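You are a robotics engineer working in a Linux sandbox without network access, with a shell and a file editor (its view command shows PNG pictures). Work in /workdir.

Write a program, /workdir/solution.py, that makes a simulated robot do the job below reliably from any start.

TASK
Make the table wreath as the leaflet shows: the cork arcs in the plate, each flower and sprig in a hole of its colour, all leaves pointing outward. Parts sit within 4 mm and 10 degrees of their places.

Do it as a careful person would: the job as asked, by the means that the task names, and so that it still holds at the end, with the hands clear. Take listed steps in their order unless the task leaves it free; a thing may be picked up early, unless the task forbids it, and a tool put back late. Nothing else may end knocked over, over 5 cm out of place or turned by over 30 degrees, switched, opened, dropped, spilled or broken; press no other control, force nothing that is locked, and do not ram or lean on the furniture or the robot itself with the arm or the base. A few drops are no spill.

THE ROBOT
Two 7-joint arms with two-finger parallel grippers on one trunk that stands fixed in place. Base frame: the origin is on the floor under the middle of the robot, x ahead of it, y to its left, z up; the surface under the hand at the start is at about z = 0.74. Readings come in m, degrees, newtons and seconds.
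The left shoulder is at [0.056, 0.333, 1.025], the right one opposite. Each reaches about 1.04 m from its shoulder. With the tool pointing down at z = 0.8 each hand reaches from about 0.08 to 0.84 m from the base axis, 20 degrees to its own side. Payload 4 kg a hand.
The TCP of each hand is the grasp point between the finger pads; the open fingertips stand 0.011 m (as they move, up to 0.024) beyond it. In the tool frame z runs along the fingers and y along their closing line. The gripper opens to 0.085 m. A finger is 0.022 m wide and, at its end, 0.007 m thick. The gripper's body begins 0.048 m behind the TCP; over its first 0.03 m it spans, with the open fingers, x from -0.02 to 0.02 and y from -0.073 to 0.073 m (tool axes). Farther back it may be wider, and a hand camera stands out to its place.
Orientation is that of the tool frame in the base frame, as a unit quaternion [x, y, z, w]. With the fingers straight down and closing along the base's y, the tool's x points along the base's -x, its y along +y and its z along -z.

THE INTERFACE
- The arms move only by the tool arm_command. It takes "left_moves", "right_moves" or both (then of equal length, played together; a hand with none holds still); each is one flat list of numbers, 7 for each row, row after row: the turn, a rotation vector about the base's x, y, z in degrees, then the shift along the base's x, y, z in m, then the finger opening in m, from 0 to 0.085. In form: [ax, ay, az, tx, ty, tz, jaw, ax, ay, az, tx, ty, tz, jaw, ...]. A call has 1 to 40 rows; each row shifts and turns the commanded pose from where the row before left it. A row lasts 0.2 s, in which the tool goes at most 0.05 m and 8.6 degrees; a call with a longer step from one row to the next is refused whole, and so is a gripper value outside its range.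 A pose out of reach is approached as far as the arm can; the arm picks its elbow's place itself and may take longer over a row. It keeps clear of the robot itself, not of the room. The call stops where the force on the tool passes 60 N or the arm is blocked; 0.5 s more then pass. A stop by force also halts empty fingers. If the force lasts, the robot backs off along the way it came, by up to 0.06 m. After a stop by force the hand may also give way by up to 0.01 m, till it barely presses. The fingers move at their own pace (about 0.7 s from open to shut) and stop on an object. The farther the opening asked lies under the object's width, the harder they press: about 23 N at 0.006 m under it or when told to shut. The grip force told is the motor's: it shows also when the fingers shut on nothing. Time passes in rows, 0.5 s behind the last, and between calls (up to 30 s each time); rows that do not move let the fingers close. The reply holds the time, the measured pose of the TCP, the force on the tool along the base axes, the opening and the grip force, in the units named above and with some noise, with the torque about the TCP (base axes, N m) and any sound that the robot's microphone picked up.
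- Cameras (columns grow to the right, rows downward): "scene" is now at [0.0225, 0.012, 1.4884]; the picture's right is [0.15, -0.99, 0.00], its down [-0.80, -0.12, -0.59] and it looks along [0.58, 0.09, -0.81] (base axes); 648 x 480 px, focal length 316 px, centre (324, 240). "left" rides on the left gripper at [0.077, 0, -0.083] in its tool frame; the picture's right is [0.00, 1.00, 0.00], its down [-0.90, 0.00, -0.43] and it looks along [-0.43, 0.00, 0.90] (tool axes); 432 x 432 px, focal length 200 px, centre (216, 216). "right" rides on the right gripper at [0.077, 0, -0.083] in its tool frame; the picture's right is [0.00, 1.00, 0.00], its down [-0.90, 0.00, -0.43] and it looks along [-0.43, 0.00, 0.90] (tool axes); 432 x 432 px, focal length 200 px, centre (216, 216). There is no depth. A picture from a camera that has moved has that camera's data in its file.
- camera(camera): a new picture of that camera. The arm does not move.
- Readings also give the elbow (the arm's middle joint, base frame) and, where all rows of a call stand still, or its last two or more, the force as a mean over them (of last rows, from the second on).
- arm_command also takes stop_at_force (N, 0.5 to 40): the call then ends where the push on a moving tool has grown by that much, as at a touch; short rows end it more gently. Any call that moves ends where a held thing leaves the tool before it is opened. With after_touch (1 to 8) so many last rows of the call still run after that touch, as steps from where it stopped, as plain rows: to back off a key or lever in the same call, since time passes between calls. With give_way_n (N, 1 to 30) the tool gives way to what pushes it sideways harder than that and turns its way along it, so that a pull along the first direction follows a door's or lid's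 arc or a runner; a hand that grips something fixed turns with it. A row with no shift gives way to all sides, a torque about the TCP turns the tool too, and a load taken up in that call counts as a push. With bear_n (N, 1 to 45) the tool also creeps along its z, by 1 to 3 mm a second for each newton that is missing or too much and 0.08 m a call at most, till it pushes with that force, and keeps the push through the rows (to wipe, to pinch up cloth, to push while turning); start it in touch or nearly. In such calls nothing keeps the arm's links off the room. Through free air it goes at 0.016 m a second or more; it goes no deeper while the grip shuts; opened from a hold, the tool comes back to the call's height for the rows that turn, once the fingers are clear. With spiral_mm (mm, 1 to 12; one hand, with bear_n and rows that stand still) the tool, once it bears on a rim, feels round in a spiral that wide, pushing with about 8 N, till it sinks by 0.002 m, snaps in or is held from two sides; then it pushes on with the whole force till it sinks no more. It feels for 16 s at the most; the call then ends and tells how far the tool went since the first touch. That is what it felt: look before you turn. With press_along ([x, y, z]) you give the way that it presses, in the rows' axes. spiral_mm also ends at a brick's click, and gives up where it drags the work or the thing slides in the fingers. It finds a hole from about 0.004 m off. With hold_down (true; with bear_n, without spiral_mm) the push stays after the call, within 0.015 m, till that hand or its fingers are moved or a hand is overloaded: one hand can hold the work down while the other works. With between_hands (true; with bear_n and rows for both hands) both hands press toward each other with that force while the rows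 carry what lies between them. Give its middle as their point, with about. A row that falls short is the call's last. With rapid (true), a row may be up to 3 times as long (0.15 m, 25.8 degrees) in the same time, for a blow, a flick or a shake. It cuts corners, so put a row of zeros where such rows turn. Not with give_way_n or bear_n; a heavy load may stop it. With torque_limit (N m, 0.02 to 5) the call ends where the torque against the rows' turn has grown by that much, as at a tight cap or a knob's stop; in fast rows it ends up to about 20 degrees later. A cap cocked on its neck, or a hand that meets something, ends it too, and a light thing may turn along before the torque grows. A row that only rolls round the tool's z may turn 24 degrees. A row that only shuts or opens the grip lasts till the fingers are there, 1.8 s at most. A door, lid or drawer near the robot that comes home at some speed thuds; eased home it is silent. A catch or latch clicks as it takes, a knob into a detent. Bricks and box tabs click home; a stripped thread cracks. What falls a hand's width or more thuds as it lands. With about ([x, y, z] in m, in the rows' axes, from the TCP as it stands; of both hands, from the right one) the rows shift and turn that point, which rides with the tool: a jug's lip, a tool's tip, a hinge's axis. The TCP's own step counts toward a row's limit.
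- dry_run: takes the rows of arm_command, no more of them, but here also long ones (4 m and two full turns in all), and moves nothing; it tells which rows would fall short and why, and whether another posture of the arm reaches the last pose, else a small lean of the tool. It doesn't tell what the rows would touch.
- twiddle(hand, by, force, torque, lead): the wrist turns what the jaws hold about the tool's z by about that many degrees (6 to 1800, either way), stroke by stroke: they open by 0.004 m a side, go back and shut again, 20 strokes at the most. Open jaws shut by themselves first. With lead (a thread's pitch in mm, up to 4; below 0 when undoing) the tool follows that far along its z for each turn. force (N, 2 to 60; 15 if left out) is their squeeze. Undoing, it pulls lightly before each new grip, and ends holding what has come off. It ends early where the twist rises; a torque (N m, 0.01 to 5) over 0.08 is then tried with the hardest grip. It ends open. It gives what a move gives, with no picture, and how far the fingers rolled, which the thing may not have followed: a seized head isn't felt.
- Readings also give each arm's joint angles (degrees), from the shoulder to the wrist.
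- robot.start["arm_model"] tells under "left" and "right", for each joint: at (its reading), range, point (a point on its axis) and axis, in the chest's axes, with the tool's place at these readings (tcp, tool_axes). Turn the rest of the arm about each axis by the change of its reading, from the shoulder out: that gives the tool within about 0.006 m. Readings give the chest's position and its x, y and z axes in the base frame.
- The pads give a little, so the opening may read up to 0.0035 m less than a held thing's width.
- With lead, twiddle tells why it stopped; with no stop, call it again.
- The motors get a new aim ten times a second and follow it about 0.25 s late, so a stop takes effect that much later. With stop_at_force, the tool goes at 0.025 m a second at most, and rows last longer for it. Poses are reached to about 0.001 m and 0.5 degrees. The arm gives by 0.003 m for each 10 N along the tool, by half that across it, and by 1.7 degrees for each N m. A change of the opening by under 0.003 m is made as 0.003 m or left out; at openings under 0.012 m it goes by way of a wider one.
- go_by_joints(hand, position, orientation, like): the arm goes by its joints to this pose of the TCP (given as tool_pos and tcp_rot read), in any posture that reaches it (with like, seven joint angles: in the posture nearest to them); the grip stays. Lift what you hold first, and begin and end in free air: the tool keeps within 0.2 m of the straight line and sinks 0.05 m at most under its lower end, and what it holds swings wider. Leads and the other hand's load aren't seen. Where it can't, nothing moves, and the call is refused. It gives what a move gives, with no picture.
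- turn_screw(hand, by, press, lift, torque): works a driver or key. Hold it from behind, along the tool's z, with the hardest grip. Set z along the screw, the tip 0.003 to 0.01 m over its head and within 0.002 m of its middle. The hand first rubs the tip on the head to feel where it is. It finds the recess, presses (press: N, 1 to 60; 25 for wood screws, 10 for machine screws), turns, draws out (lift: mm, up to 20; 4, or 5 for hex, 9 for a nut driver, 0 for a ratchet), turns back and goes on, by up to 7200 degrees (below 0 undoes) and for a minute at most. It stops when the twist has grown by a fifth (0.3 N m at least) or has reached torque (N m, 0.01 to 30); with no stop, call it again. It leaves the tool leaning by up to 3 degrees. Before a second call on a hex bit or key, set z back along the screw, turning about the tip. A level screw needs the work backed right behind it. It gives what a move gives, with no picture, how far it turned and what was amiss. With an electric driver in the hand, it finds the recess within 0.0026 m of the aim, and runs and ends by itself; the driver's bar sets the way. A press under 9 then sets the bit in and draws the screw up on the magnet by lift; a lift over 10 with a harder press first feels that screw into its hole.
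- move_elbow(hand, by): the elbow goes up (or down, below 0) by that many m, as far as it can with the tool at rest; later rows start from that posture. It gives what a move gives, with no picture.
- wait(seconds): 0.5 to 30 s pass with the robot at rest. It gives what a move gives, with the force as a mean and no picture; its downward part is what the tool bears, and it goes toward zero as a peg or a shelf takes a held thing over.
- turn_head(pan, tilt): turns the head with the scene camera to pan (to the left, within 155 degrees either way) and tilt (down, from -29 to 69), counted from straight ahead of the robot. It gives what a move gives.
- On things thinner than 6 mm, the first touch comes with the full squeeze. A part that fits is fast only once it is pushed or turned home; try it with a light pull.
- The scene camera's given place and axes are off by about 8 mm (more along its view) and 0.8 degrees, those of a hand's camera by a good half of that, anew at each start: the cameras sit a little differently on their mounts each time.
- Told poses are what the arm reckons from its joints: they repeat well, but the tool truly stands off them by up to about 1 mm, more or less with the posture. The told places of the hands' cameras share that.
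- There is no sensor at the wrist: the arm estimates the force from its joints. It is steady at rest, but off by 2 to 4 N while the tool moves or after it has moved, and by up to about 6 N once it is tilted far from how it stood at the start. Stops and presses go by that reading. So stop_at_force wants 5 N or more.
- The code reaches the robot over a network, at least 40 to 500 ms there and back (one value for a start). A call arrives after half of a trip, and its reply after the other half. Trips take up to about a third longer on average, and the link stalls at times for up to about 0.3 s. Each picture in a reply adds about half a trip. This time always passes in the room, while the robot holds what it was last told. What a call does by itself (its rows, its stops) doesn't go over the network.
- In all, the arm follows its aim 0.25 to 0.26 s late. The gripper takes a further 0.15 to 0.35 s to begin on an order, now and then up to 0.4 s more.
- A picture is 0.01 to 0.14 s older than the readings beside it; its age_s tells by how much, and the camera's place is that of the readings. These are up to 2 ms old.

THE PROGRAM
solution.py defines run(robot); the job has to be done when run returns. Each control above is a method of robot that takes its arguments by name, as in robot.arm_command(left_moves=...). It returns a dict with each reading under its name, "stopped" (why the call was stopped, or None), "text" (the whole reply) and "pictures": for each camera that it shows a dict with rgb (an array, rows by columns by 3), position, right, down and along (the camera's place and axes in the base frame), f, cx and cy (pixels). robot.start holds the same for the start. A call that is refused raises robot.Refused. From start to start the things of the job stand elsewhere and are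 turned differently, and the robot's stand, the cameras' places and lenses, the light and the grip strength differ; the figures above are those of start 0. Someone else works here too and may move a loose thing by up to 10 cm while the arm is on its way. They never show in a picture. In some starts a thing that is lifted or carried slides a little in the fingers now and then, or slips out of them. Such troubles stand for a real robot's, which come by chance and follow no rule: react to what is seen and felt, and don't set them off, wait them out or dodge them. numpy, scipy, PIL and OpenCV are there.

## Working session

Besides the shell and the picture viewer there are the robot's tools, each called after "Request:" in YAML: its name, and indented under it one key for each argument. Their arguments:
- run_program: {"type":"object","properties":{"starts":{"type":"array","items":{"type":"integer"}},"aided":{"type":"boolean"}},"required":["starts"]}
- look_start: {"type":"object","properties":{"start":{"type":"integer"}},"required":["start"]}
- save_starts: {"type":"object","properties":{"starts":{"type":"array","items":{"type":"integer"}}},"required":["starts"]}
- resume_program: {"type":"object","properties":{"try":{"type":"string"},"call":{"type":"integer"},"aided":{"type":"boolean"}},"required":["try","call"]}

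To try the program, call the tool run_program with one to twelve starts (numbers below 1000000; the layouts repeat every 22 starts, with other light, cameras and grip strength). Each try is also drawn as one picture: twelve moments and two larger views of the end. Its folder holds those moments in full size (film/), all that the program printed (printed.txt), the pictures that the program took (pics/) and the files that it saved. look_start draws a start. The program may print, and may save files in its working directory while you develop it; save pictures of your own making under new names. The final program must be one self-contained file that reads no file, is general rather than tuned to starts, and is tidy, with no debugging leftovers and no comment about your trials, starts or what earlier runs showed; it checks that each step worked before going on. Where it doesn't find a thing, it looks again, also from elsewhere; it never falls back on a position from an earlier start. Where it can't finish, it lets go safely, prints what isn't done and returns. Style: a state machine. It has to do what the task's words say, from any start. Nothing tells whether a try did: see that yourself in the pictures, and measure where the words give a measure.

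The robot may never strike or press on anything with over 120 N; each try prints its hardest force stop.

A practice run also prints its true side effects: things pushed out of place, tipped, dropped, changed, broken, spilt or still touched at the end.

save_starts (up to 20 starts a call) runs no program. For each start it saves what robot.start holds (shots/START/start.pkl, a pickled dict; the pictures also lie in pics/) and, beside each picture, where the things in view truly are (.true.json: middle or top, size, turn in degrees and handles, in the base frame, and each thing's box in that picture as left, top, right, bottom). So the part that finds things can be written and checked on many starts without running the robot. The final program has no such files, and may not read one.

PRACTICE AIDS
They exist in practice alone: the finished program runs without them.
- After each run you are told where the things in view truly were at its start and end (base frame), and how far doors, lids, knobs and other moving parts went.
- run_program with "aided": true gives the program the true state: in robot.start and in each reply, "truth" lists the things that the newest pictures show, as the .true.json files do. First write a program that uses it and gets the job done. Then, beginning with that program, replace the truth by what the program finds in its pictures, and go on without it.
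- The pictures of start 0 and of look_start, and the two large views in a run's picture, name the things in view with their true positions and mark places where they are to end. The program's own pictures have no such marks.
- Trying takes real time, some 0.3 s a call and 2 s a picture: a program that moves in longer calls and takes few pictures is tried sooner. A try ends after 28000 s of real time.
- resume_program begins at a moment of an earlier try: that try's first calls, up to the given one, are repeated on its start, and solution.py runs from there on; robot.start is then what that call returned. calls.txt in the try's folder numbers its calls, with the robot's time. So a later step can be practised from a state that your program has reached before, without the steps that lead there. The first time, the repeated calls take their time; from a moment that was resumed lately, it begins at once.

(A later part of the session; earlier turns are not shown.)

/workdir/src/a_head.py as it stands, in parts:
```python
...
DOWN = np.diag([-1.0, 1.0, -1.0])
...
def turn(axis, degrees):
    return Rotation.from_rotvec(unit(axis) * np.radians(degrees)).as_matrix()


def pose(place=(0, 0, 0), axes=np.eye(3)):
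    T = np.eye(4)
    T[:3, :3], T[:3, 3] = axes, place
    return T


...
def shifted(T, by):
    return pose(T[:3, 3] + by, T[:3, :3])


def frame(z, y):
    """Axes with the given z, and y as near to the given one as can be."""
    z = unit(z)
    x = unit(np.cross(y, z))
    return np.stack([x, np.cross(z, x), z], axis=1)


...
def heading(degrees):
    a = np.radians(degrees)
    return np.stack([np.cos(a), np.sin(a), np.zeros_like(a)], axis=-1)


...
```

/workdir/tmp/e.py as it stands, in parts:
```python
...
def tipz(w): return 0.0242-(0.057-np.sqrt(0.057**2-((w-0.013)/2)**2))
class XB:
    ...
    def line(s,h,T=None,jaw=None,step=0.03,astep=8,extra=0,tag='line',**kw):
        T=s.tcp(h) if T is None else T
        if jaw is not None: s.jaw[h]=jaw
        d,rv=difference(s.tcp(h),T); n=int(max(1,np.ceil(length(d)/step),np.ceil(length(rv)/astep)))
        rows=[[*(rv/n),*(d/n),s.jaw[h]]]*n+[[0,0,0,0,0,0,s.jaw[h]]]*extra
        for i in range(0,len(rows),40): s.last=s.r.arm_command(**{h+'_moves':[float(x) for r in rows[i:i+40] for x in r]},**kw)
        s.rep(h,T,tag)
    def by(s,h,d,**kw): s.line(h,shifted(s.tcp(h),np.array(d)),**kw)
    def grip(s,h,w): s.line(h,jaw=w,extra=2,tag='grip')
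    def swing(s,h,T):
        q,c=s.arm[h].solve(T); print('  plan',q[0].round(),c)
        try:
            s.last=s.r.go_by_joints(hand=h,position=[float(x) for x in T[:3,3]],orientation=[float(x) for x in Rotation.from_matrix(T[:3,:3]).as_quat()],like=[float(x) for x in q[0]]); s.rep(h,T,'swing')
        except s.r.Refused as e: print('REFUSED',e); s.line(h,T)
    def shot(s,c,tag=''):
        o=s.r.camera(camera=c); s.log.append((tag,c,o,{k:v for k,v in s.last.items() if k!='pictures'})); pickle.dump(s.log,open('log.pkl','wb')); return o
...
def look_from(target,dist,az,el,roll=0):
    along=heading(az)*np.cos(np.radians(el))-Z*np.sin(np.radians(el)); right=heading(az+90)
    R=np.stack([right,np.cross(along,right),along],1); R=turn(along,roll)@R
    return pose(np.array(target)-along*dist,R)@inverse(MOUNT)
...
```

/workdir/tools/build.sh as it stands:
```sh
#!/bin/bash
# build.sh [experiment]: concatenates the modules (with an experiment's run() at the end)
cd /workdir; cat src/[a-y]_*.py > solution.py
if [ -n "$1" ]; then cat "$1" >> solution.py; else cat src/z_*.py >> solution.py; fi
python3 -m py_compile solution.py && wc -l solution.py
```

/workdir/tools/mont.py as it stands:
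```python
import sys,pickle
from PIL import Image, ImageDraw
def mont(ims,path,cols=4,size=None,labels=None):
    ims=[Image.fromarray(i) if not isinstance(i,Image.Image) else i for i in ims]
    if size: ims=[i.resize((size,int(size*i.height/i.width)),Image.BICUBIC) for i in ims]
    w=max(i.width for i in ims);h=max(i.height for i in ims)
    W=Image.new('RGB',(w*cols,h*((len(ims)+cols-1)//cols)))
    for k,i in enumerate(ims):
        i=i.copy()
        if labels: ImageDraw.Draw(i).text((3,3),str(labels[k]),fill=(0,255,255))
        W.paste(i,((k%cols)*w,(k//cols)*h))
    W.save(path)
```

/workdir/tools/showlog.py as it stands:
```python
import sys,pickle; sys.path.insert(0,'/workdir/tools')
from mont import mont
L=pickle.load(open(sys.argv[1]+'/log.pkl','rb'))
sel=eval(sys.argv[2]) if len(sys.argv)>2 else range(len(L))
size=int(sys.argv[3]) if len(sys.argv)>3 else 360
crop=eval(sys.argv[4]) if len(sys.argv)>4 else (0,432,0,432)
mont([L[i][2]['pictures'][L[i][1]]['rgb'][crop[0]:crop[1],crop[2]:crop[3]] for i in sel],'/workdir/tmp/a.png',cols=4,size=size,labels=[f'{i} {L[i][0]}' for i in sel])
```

Request:
run_program:
  starts: [0]
  aided: true

```text
start 0: the program ran to its end; ended at 164 s after 82 calls; force stops 0; side effects: none; picture: runs/007_start0/film.png
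truly, at the start (base frame, m): wreath plate middle [0.475, 0.125, 0.748], turned -90.0 degrees; cork arc middle [0.352, 0.307, 0.752], turned 3.0 degrees; cork arc middle [0.534, 0.328, 0.752], turned 5.0 degrees; cork arc middle [0.367, -0.073, 0.752], turned -1.0 degrees; cork arc middle [0.572, -0.075, 0.752], turned 174.0 degrees; paper rose middle [0.35, 0.57, 0.765], turned -159.0 degrees; paper buttercup middle [0.294, 0.186, 0.765], turned -125.0 degrees; paper buttercup middle [0.666, 0.192, 0.765], turned -14.0 degrees; paper rose middle [0.624, 0.588, 0.765], turned 127.0 degrees; paper buttercup middle [0.673, 0.422, 0.765], turned -81.0 degrees; paper rose middle [0.448, 0.566, 0.765], turned 152.0 degrees; paper rose middle [0.748, 0.498, 0.765], turned -18.0 degrees; paper buttercup middle [0.402, 0.362, 0.758], turned 173.0 degrees; leaf sprig middle [0.307, -0.179, 0.762], turned 43.0 degrees; leaf sprig middle [0.308, 0.058, 0.761], turned 62.0 degrees; leaf sprig middle [0.43, -0.171, 0.768], turned 90.0 degrees
truly, at the end (base frame, m): wreath plate middle [0.475, 0.125, 0.748], turned -90.0 degrees; cork arc middle [0.352, 0.309, 0.752], turned 3.0 degrees; cork arc middle [0.532, 0.328, 0.752], turned 5.0 degrees; cork arc middle [0.367, -0.073, 0.752], turned -1.0 degrees; cork arc middle [0.572, -0.075, 0.752], turned 174.0 degrees; paper rose middle [0.35, 0.57, 0.765], turned -159.0 degrees; paper buttercup middle [0.472, 0.308, 0.781], turned -113.0 degrees; paper buttercup middle [0.666, 0.192, 0.765], turned -14.0 degrees; paper rose middle [0.624, 0.588, 0.765], turned 127.0 degrees; paper buttercup middle [0.673, 0.422, 0.765], turned -81.0 degrees; paper rose middle [0.55, 0.337, 0.77], turned 62.0 degrees; paper rose middle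 [0.748, 0.498, 0.765], turned -18.0 degrees; paper buttercup middle [0.402, 0.362, 0.758], turned 173.0 degrees; leaf sprig middle [0.307, -0.179, 0.762], turned 43.0 degrees; leaf sprig middle [0.334, 0.344, 0.768], turned 87.0 degrees; leaf sprig middle [0.43, -0.171, 0.768], turned 90.0 degrees
0.2935, 0.186, 0.7904] err [-0.1 -0.1  0.3] 0.2 None F [0.1, 1.9, -0.6] op 0.0363 22.9 J [  5  32 -34 136  47  24 100] []
line left t 137.2 at [0.2936, 0.1862, 0.8508] err [0.1 0.2 0.4] 0.6 None F [-0.3, 1.3, -1.8] op 0.0363 23.1 J [ -8  24 -50 132  32  36 114] []
   truth [([0.294, 0.188, 0.825], -125.0, 3), ([0.666, 0.192, 0.765], -14.0, 0), ([0.673, 0.422, 0.765], -81.0, 0), ([0.402, 0.362, 0.758], 173.0, 90)]
  plan [  -3.   25.  -29.  101.   14.   58. -121.] [0.8849]
swing left t 150.0 at [0.4598, 0.1998, 0.9311] err [-0.2 -0.2  0.2] 0.3 None F [-0.3, 1.0, -0.5] op 0.0363 23.2 J [  -1   25  -26  101   13   58 -120] []
  plan [  3.  47. -33. 106.  92. -34. 146.] [3.1483]
swing right t 151.5 at [0.4602, 0.1386, 0.9383] err [ 0.2  0.4 -0.2] 0.3 None F [2.4, 0.4, 3.4] op 0.0141 0.0 J [  3  48 -34 106  92 -34 147] []
line left t 154.9 at [0.4598, 0.1994, 0.9312] err [-0.2 -0.6  0.3] 0.2 None F [-0.9, 1.3, 0.2] op 0.0363 22.4 J [  51   27   48  103  -23   60 -175] []
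   truth [([0.46, 0.202, 0.905], -125.0, 3), ([0.666, 0.192, 0.765], -14.0, 0), ([0.673, 0.422, 0.765], -81.0, 0), ([0.402, 0.362, 0.758], 173.0, 90)]
line right t 156.7 at [0.4599, 0.0172, 0.9588] err [-0.3 -0.9  0.5] 0.2 None F [3.1, 1.8, 4.4] op 0.0141 0.1 J [-12  41 -30 113 104 -46 144] []
line left t 158.3 at [0.4825, 0.3145, 0.8653] err [-0.2  0.1 -0.1] 0.3 None F [-0.1, 2.6, -0.3] op 0.0363 22.6 J [  36   35   50  108  -34   53 -149] []
line left t 159.3 at [0.4831, 0.3144, 0.819] err [ 0.4  0.  -0.4] 0.4 None F [-0.2, 1.9, 0.4] op 0.0363 22.6 J [  33   40   46  110  -39   47 -146] []
line left t 160.9 at [0.4832, 0.3135, 0.8136] err [ 0.5 -0.9 22.2] 0.4 stopped in row 3 (left hand): the force on the tool changed by as much as was asked; the commanded pose now lies on the row's line, as far along as the tool got F [0.8, -0.5, 0.1] op 0.0363 22.4 J [  33   40   46  110  -39   46 -145] ["stopped in row 3 (left hand): the force on the tool changed by as much as was asked; the commanded pose now lies on the row's line, as far along as the tool got"]
grip left t 162.6 at [0.4832, 0.3135, 0.8136] err [0. 0. 0.] 0.0 None F [0.7, -0.4, -0.5] op 0.0548 0.1 J [  33   40   46  110  -39   46 -145] []
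line left t 163.6 at [0.4831, 0.3134, 0.8645] err [-0.1 -0.1  0.9] 0.3 None F [-0.3, 0.1, 0.1] op 0.0548 0.1 J [  36   35   50  108  -34   53 -150] []
   truth [([0.472, 0.308, 0.781], -113.0, 35), ([0.666, 0.192, 0.765], -14.0, 0), ([0.673, 0.422, 0.765], -81.0, 0), ([0.402, 0.362, 0.758], 173.0, 90)]
```

```bash
cd /workdir && sed -n 5,85p runs/007_start0/printed.txt | sed -e 's/: the force on the tool changed.*tool got F/ F/' -e 's/\["stopped.*//' -e 's/(\[0.307, -0.179, 0.762\], 43.0, 90), //' -e 's/, (\[0.43, -0.171, 0.768\], 90.0, 4)//' -e 's/ at \[[^]]*\]//' | grep -v plan| cut -c1-150; python3 tools/showlog.py runs/007_start0 "[0,1,3,5,6,8,10,12,13,14,15,17,20,21,23,26]" 340 "(110,370,86,346)"
```

```text
swing left t 1.9 err [0.4 0.2 0. ] 0.4 None F [-1.4, 1.8, -0.4] op 0.0851 0.3 J [-55  29 -75 105  30  70 151] []
swing right t 4.3 err [-0.3  0.2 -0.4] 0.2 None F [1.3, -0.5, -0.6] op 0.0851 0.0 J [ 36  45 -44  95  43  61 129] []
grip right t 6.4 err [0.2 0.  0. ] 0.1 None F [0.9, -0.5, -0.8] op 0.022 0.0 J [ 36  45 -44  95  43  61 129] []
line right t 7.5 err [-0.6 -0.4 -0.2] 0.2 None F [-0.4, -0.3, -0.5] op 0.022 0.0 J [ 38  50 -41  98  48  54 125] []
grip right t 9.5 err [ 0.2 -0.1  0.2] 0.2 None F [-0.4, -0.2, -0.7] op 0.0035 18.4 J [ 37  50 -41  98  48  54 125] []
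   truth [([0.307, 0.059, 0.761], 61.0, 78)]
line right t 11.1 err [-0.3  0.2  0.5] 0.0 None F [1.5, 0.0, -1.8] op 0.0035 19.1 J [ 34  43 -46  94  42  64 131] []
   truth [([0.307, 0.059, 0.842], 61.0, 78)]
yaw 218.8653135710373
swing right t 19.2 err [ 0.1 -0.3  0.3] 0.2 None F [2.9, 1.0, 5.5] op 0.0035 18.9 J [-31  66 -36 114 -68  56  69] []
   truth [([0.461, -0.045, 0.902], -142.0, 1)]
grip left t 21.2 err [-0.1  0.   0. ] 0.5 None F [-2.7, 0.6, 1.1] op 0.0343 0.1 J [-55  29 -75 105  30  70 151] []
swing left t 34.3 err [ 0.8 -0.2 -0.5] 0.3 None F [-0.5, 1.4, -0.7] op 0.0343 0.1 J [ 24  39 -34  62  21  84 -93] []
line left t 35.5 err [-1.4  0.1  1.2] 0.4 None F [-0.4, 0.2, 0.4] op 0.0343 0.1 J [ 24  41 -33  70  22  76 -95] []
   truth [([0.461, -0.044, 0.902], -142.0, 1)]
line left t 37.3 err [ 0.9  0.6 -0.6] 0.5 None F [0.0, 1.4, 0.0] op 0.0343 0.1 J [ 23  43 -34  72  23  73 -95] []
grip left t 39.5 err [ 0.  -0.3 -0.1] 0.1 None F [-0.5, 1.4, 0.4] op 0.018 22.6 J [ 23  43 -34  72  23  73 -95] []
   truth [([0.461, -0.045, 0.902], -142.0, 1)]
grip right t 41.1 err [0.1 0.  0. ] 0.0 None F [3.3, -0.1, 4.5] op 0.0141 0.1 J [-31  66 -36 114 -68  56  69] []
   truth [([0.461, -0.045, 0.902], -142.0, 1)]
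line right t 42.3 err [ 0.  -0.2 -0.5] 0.2 None F [3.4, 1.7, 3.2] op 0.0141 0.1 J [-35  65 -33 113 -63  60  66] []
   truth [([0.461, -0.045, 0.902], -142.0, 1)]
line left t 45.6 err [-0.5 -0.2  0.9] 0.3 None F [0.2, 0.7, -2.3] op 0.018 23.0 J [  34   39  -13   72    9   70 -166] []
   truth [([0.493, -0.052, 0.903], -62.0, 1)]
line right t 47.3 err [-0.5 -0.5  0.5] 0.2 None F [3.6, 1.0, 3.9] op 0.0141 0.0 J [-45  57 -29 108 -53  74  55] []
swing right t 53.0 err [-0.2 -0.3  0.1] 0.4 None F [0.5, 0.1, 0.2] op 0.0141 0.1 J [-48  22 -69 108  22  65 150] []
swing left t 65.2 err [0.  0.3 0.6] 0.3 None F [-0.3, 1.9, -1.3] op 0.0176 23.0 J [-26  16 -34 131  14  36  61] []
line left t 66.4 err [-0.5  0.  -0.3] 0.2 None F [0.2, 2.7, -0.6] op 0.0176 22.7 J [-19  23 -27 135  23  26  53] []
   truth [([0.333, 0.343, 0.79], 87.0, 0)]
line left t 68.7 err [ 0.3 -0.1  4.2] 0.2 stopped in row 7 (left hand) F [-1.7, 1.4, 2.0] op 0.0176 23.0 J [-15  26 -22 136  28  21  49] 
grip left t 70.5 err [-0.1  0.   0. ] 0.2 None F [-1.5, 1.6, 0.2] op 0.0343 0.1 J [-15  26 -22 136  28  21  49] []
line left t 71.5 err [-0.2  0.   0.2] 0.3 None F [0.1, 0.2, 0.5] op 0.0343 0.0 J [-24  18 -32 133  18  32  58] []
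   truth [([0.334, 0.344, 0.768], 87.0, 3)]
line left t 72.7 err [ 0.2 -0.3 -0.1] 0.2 None F [-0.1, 1.1, -1.8] op 0.0343 0.1 J [-28  14 -35 130  13  39  63] []
swing left t 75.6 err [-0.1 -0.1 -0.2] 0.1 None F [-1.0, 0.7, 0.1] op 0.0343 0.0 J [-51  36 -29 100  22  50 102] []
grip left t 77.4 err [0.1 0.  0.2] 0.1 None F [-1.1, 0.6, 0.2] op 0.0605 0.1 J [-51  36 -29 100  22  50 102] []
line left t 78.6 err [-0.3 -0.8 -0.8] 0.1 None F [-1.3, 0.2, 0.1] op 0.0605 0.0 J [-47  42 -24 103  26  40  98] []
grip left t 80.6 err [0.7 0.9 1.1] 0.3 None F [-2.5, 1.0, 0.8] op 0.0392 22.9 J [-48  42 -25 103  26  40  99] []
line left t 81.7 err [-0.8  0.   0.1] 0.1 None F [0.9, 3.1, -1.3] op 0.0392 22.7 J [-50  36 -28 100  22  49 102] []
   truth [([0.35, 0.57, 0.765], -159.0, 0), ([0.624, 0.588, 0.765], 127.0, 0), ([0.446, 0.565, 0.825], 152.0, 2), ([0.748, 0.498, 0.765], -18.0, 0)]
swing left t 93.8 err [ 0.1 -0.2 -0.3] 0.2 None F [-0.7, 0.9, -0.6] op 0.0392 22.9 J [  -1   25  -26  101   12   57 -120] []
swing right t 101.9 err [ 0.3 -0.1 -0.3] 0.2 None F [2.8, 1.5, 3.6] op 0.0141 0.1 J [  3  47 -34 106  92 -34 147] []
line left t 105.3 err [-0.1 -0.9  0.3] 0.4 None F [0.9, 1.4, 0.0] op 0.0392 22.0 J [  51   27   47  102  -22   61 -175] []
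   truth [([0.35, 0.57, 0.765], -159.0, 0), ([0.624, 0.588, 0.765], 127.0, 0), ([0.458, 0.202, 0.905], 62.0, 3), ([0.748, 0.498, 0.765], -18.0, 0)]
line right t 107.1 err [-0.2 -0.2  1.4] 0.1 None F [2.9, 1.9, 3.7] op 0.0141 0.0 J [-11  41 -30 113 104 -46 143] []
line left t 108.9 err [ 0.8 -1.  -0.8] 0.2 None F [-2.1, 0.9, 0.1] op 0.0392 22.5 J [  28   42   48   94  -35   60 -150] []
line left t 110.1 err [-0.6  0.4  0.5] 0.3 None F [-0.2, 0.0, -0.1] op 0.0392 22.6 J [  27   46   45   97  -39   54 -147] []
line left t 112.7 err [ 0.1 -0.6  3.9] 0.3 stopped in row 8 (left hand) F [-0.9, 0.8, 0.9] op 0.0392 22.5 J [  26   48   44   98  -41   51 -145] 
grip left t 114.3 err [0. 0. 0.] 0.0 None F [-0.7, 0.6, 0.4] op 0.0548 0.1 J [  26   48   44   98  -41   51 -145] []
line left t 115.3 err [-0.3  0.7  0.6] 0.3 None F [0.5, 0.3, 0.2] op 0.0548 0.0 J [  28   44   47   95  -36   58 -148] []
   truth [([0.35, 0.57, 0.765], -159.0, 0), ([0.624, 0.588, 0.765], 127.0, 0), ([0.55, 0.337, 0.77], 62.0, 0), ([0.748, 0.498, 0.765], -18.0, 0)]
line left t 116.5 err [ 0.3  0.  -0.8] 0.1 None F [0.8, 1.4, -0.7] op 0.0548 0.1 J [  28   41   49   93  -34   62 -150] []
swing left t 130.7 err [0.3 0.  0.3] 0.2 None F [0.1, 1.7, -1.1] op 0.0548 0.0 J [-10  22 -52 131  29  38 117] []
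grip left t 132.3 err [0. 0. 0.] 0.0 None F [0.1, 1.7, -1.2] op 0.0601 0.1 J [-10  22 -52 131  29  38 117] []
line left t 133.5 err [-0.4  0.1 -0.8] 0.3 None F [0.2, 1.9, -0.4] op 0.0601 0.0 J [  5  32 -34 136  47  24 100] []
grip left t 136.0 err [-0.1 -0.1  0.3] 0.2 None F [0.1, 1.9, -0.6] op 0.0363 22.9 J [  5  32 -34 136  47  24 100] []
line left t 137.2 err [0.1 0.2 0.4] 0.6 None F [-0.3, 1.3, -1.8] op 0.0363 23.1 J [ -8  24 -50 132  32  36 114] []
   truth [([0.294, 0.188, 0.825], -125.0, 3), ([0.666, 0.192, 0.765], -14.0, 0), ([0.673, 0.422, 0.765], -81.0, 0), ([0.402, 0.362, 0.758], 173.0, 90)
swing left t 150.0 err [-0.2 -0.2  0.2] 0.3 None F [-0.3, 1.0, -0.5] op 0.0363 23.2 J [  -1   25  -26  101   13   58 -120] []
swing right t 151.5 err [ 0.2  0.4 -0.2] 0.3 None F [2.4, 0.4, 3.4] op 0.0141 0.0 J [  3  48 -34 106  92 -34 147] []
line left t 154.9 err [-0.2 -0.6  0.3] 0.2 None F [-0.9, 1.3, 0.2] op 0.0363 22.4 J [  51   27   48  103  -23   60 -175] []
   truth [([0.46, 0.202, 0.905], -125.0, 3), ([0.666, 0.192, 0.765], -14.0, 0), ([0.673, 0.422, 0.765], -81.0, 0), ([0.402, 0.362, 0.758], 173.0, 90)]
line right t 156.7 err [-0.3 -0.9  0.5] 0.2 None F [3.1, 1.8, 4.4] op 0.0141 0.1 J [-12  41 -30 113 104 -46 144] []
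line left t 158.3 err [-0.2  0.1 -0.1] 0.3 None F [-0.1, 2.6, -0.3] op 0.0363 22.6 J [  36   35   50  108  -34   53 -149] []
line left t 159.3 err [ 0.4  0.  -0.4] 0.4 None F [-0.2, 1.9, 0.4] op 0.0363 22.6 J [  33   40   46  110  -39   47 -146] []
line left t 160.9 err [ 0.5 -0.9 22.2] 0.4 stopped in row 3 (left hand) F [0.8, -0.5, 0.1] op 0.0363 22.4 J [  33   40   46  110  -39   46 -145] 
grip left t 162.6 err [0. 0. 0.] 0.0 None F [0.7, -0.4, -0.5] op 0.0548 0.1 J [  33   40   46  110  -39   46 -145] []
line left t 163.6 err [-0.1 -0.1  0.9] 0.3 None F [-0.3, 0.1, 0.1] op 0.0548 0.1 J [  36   35   50  108  -34   53 -150] []
   truth [([0.472, 0.308, 0.781], -113.0, 35), ([0.666, 0.192, 0.765], -14.0, 0), ([0.673, 0.422, 0.765], -81.0, 0), ([0.402, 0.362, 0.758], 173.0, 90
```

View /workdir/tmp/a.png

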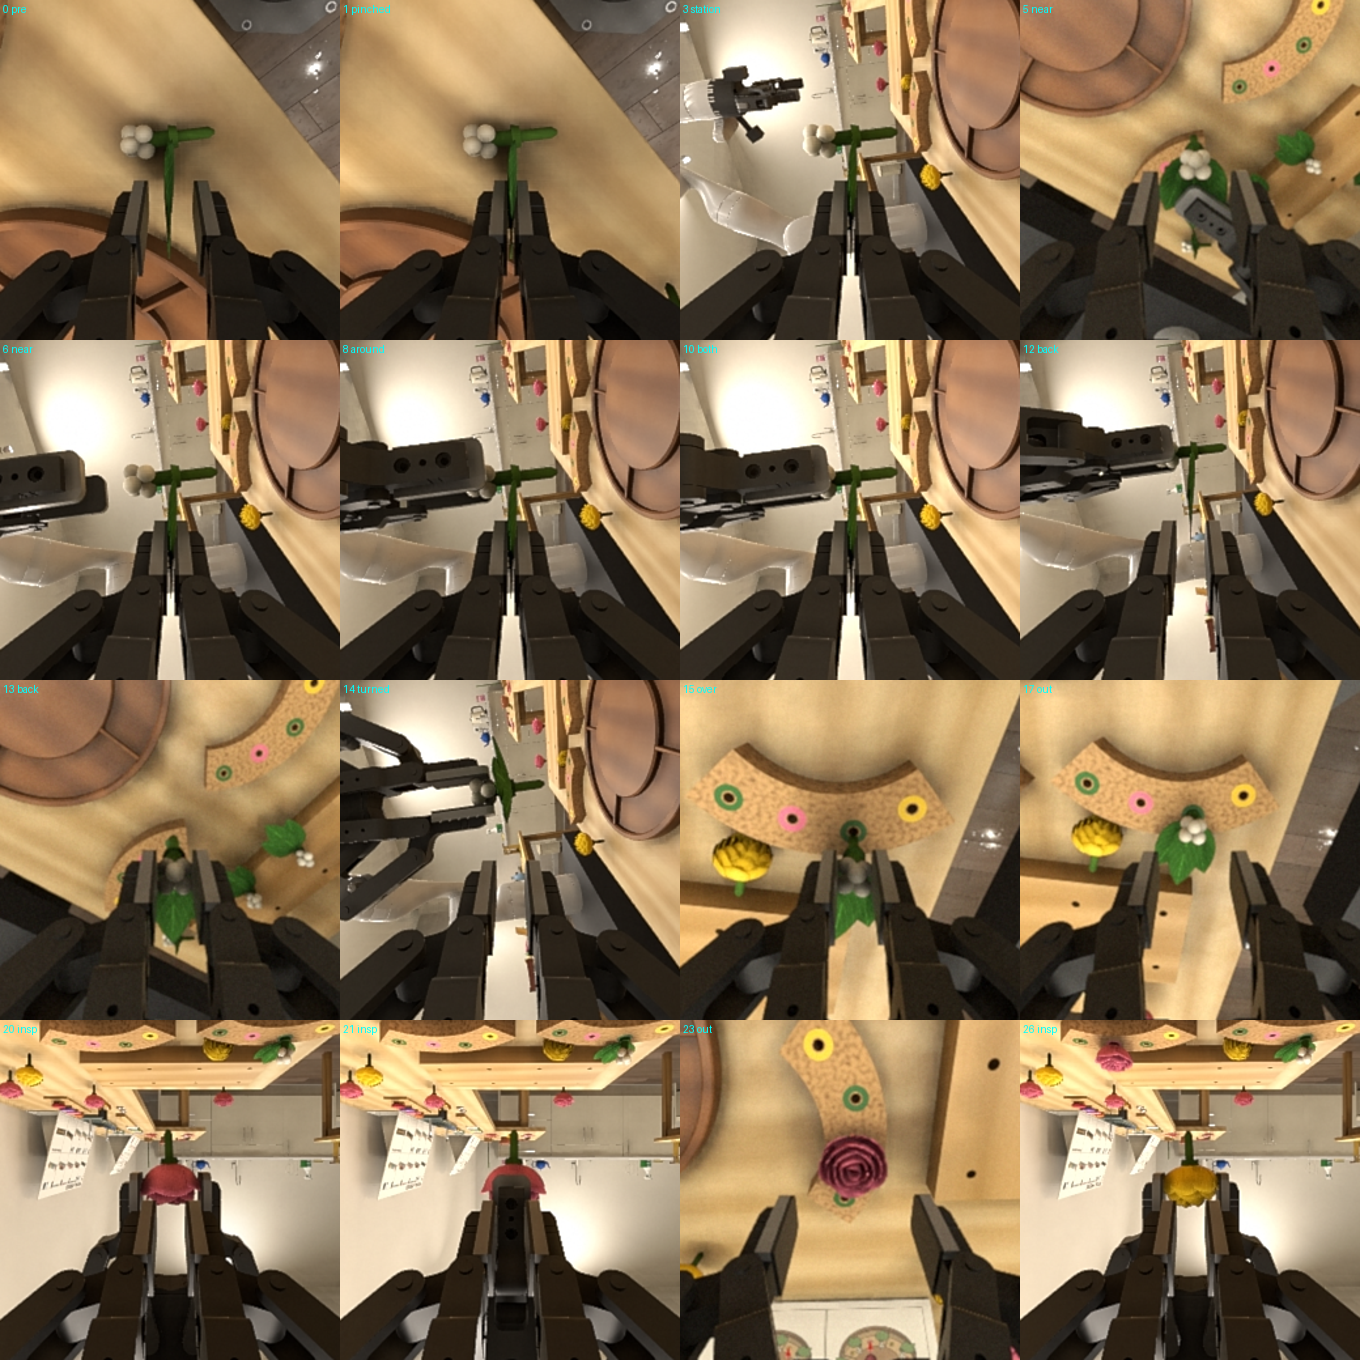

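```bash
cd /workdir
cat > exp/e5.py <<'E'
def run(robot):
    b=XB(robot); h='right'; t0=time.time()
    b.swing('left',pose((0.35,0.4,0.98),DOWN))
    yaw=90.
    def G(psi,z=0.031): return pose((0,0,z+tipz(0.018)),frame(-Z,heading(90.+psi)))
    def S(): return pose((0.4303,-0.196,0.7472),turn(Z,yaw)@turn(Y,3))
    b.swing(h,shifted(S()@G(0),0.05*Z)); b.grip(h,0.032)
    for psi in [0,4,8,12,16,20,24,30,36,45,60,75,90]:
        if psi==36: b.swing(h,shifted(S()@G(psi-180+180),0.02*Z))
        b.line(h,S()@G(psi)); b.grip(h,0.0); o1=b.last[h+'_opening']; b.by(h,(0,0,0.008)); b.by(h,(0.0,0,-0.007),extra=5); o2=b.last[h+'_opening']; b.grip(h,0.032)
        o=robot.camera(camera=h); t=min([t for t in o['truth'] if 'sprig' in t['name']],key=lambda t:np.hypot(t['centre'][0]-.43,t['centre'][1]+.196))
        print('RES psi',psi,'open',o1,o2,'yaw',yaw,'->',t['yaw'],'psi after',psi+yaw-t['yaw'],t['tilt']); yaw=t['yaw']
    b.by(h,(0,0,0.1)); b.grip(h,0.085); print('real',time.time()-t0)
    for h,c,sg in [('right',(0.47,-0.075,0.764),-1),('left',(0.44,0.32,0.764),1)]:
        for az,el,d,roll in [(0,64.5,0.26,0),(60*sg,90,0.21,0),(120*sg,65,0.22,0),(180*sg,80,0.22,0),(240*sg,65,0.24,0),(-50*sg,35,0.3,0),(-90*sg,35,0.28,0),(-90*sg,45,0.28,180),(-70*sg,45,0.26,90),(-110*sg,45,0.26,-90),(0,40,0.28,0),(0,80,0.3,0)]:
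            b.swing(h,look_from(c,d,az,el,roll)); b.shot(h,('cal',az,el))
        b.swing(h,pose([0.35,sg*0.42,0.98],DOWN))
    print('real',time.time()-t0,b.last['t'])
E
cat exp/lib.py exp/e5.py > tmp/e.py; tools/build.sh tmp/e.py
```

```text
215 solution.py
```

Request:
run_program:
  starts: [0]
  aided: true

```text
start 0: the program ran to its end; ended at 275 s after 135 calls; force stops 0; side effects: none; picture: runs/008_start0/film.png
truly, at the start (base frame, m): wreath plate middle [0.475, 0.125, 0.748], turned -90.0 degrees; cork arc middle [0.352, 0.307, 0.752], turned 3.0 degrees; cork arc middle [0.534, 0.328, 0.752], turned 5.0 degrees; cork arc middle [0.367, -0.073, 0.752], turned -1.0 degrees; cork arc middle [0.572, -0.075, 0.752], turned 174.0 degrees; paper rose middle [0.35, 0.57, 0.765], turned -159.0 degrees; paper buttercup middle [0.294, 0.186, 0.765], turned -125.0 degrees; paper buttercup middle [0.666, 0.192, 0.765], turned -14.0 degrees; paper rose middle [0.624, 0.588, 0.765], turned 127.0 degrees; paper buttercup middle [0.673, 0.422, 0.765], turned -81.0 degrees; paper rose middle [0.448, 0.566, 0.765], turned 152.0 degrees; paper rose middle [0.748, 0.498, 0.765], turned -18.0 degrees; paper buttercup middle [0.402, 0.362, 0.758], turned 173.0 degrees; leaf sprig middle [0.307, -0.179, 0.762], turned 43.0 degrees; leaf sprig middle [0.308, 0.058, 0.761], turned 62.0 degrees; leaf sprig middle [0.43, -0.171, 0.768], turned 90.0 degrees
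truly, at the end (base frame, m): wreath plate middle [0.475, 0.125, 0.748], turned -90.0 degrees; cork arc middle [0.352, 0.307, 0.752], turned 3.0 degrees; cork arc middle [0.534, 0.328, 0.752], turned 5.0 degrees; cork arc middle [0.367, -0.073, 0.752], turned -1.0 degrees; cork arc middle [0.572, -0.075, 0.752], turned 174.0 degrees; paper rose middle [0.35, 0.57, 0.765], turned -159.0 degrees; paper buttercup middle [0.294, 0.186, 0.765], turned -125.0 degrees; paper buttercup middle [0.666, 0.192, 0.765], turned -14.0 degrees; paper rose middle [0.624, 0.588, 0.765], turned 127.0 degrees; paper buttercup middle [0.673, 0.422, 0.765], turned -81.0 degrees; paper rose middle [0.526, 0.571, 0.765], turned 41.0 degrees; paper rose middle [0.748, 0.498, 0.765], turned -18.0 degrees; paper buttercup middle [0.402, 0.362, 0.758], turned 173.0 degrees; leaf sprig middle [0.307, -0.179, 0.762], turned 43.0 degrees; leaf sprig middle [0.308, 0.058, 0.761], turned 62.0 degrees; leaf sprig middle [0.43, -0.171, 0.768], turned 85.0 degrees
25 -58 115  26  54 150] []
  plan [-40.  44. -40.  95.   7.  64. 122.] [0.6795]
swing left t 206.4 at [0.4572, 0.3486, 0.8653] err [ 0.5 -0.4 -0.5] 0.1 None F [0.4, 1.4, -0.9] op 0.0851 0.1 J [-41  44 -41  95   7  64 121] []
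  plan [-25.  29. -39. 111.  24.  48.  33.] [0.1137]
swing left t 211.8 at [0.4484, 0.3051, 0.879] err [-0.1 -0.3 -0.4] 0.3 None F [-0.9, 0.8, -0.9] op 0.0851 0.0 J [-24  29 -37 111  22  48  35] []
  plan [-35.  20. -45. 129.  39.  26. -40.] [1.4467]
swing left t 216.5 at [0.4268, 0.3205, 0.8797] err [ 0.3  0.5 -0.2] 0.3 None F [0.2, 1.8, -0.4] op 0.0851 0.0 J [-32  19 -42 129  36  25 -38] []
  plan [-24.  25. -31. 109.  17.  50. -75.] [0.4958]
swing left t 219.4 at [0.453, 0.3413, 0.8977] err [ 0.3 -0.7  0.2] 0.3 None F [-1.0, 0.1, -0.9] op 0.0851 0.0 J [-25  25 -32 109  18  50 -76] []
  plan [-77.  19. -36. 130. -30.  40. -64.] [2.3359]
swing left t 222.9 at [0.3512, 0.4262, 0.9015] err [-0.2  0.6  0.1] 0.2 None F [1.3, 2.4, -2.5] op 0.0851 0.1 J [-74  19 -33 130 -31  41 -62] []
  plan [-46.  35. -16.  99. -17.  64. -49.] [0.7044]
swing left t 225.2 at [0.4397, 0.4409, 0.8892] err [-0.3 -0.6 -0.7] 0.3 None F [0.5, 2.2, -0.5] op 0.0851 0.1 J [-44  35 -15  99 -18  64 -48] []
  plan [-67.  71. -38.  77. -16.  88. 133.] [1.6165]
swing left t 235.3 at [0.4396, 0.4651, 0.862] err [-0.4 -0.   0.2] 0.2 None F [1.5, 3.3, -5.0] op 0.0851 0.0 J [-68  71 -39  77 -15  88 132] []
  plan [-109.   75.  -85.  142.   75.   25.  -56.] [7.8235]
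swing left t 245.7 at [0.3721, 0.4094, 0.8712] err [ 0.2  0.  -0.1] 0.2 None F [1.8, 1.3, -2.9] op 0.0851 0.2 J [-109   74  -85  142   75   24  -56] []
  plan [ -27.   70.  -26.   45.    3.  114. -142.] [inf]
swing left t 252.2 at [0.5085, 0.4092, 0.8711] err [ 0.4 -0.2 -0.2] 0.2 None F [0.6, 3.9, -1.6] op 0.0851 0.1 J [ -26   69  -24   45    1  115 -142] []
  plan [ 24.  -7.  18. 142.  21.  12. 155.] [inf]
REFUSED it found no way there; nothing moved
line left t 255.4 at [0.3414, 0.3265, 0.898] err [11.5  6.5 -2. ] 5.1 None F [0.3, 2.4, 1.9] op 0.0851 0.0 J [ -36    0  -30  146  -20   15 -154] []
  plan [-33.  38. -58.  90.  26.  84. 151.] [1.0271]
swing left t 271.6 at [0.4397, 0.3202, 0.9582] err [ 0.   0.2 -0.4] 0.4 None F [-0.9, 1.2, 0.0] op 0.0851 0.1 J [-34  38 -58  91  26  84 151] []
  plan [-81.  37. -97. 114.  38.  75. 151.] [2.5608]
swing left t 274.8 at [0.3502, 0.4202, 0.9804] err [0.2 0.2 0.4] 0.3 None F [-1.1, 1.8, 0.6] op 0.0851 0.0 J [-81  37 -98 114  38  75 150] []
real 148.32467675209045 274.8
```

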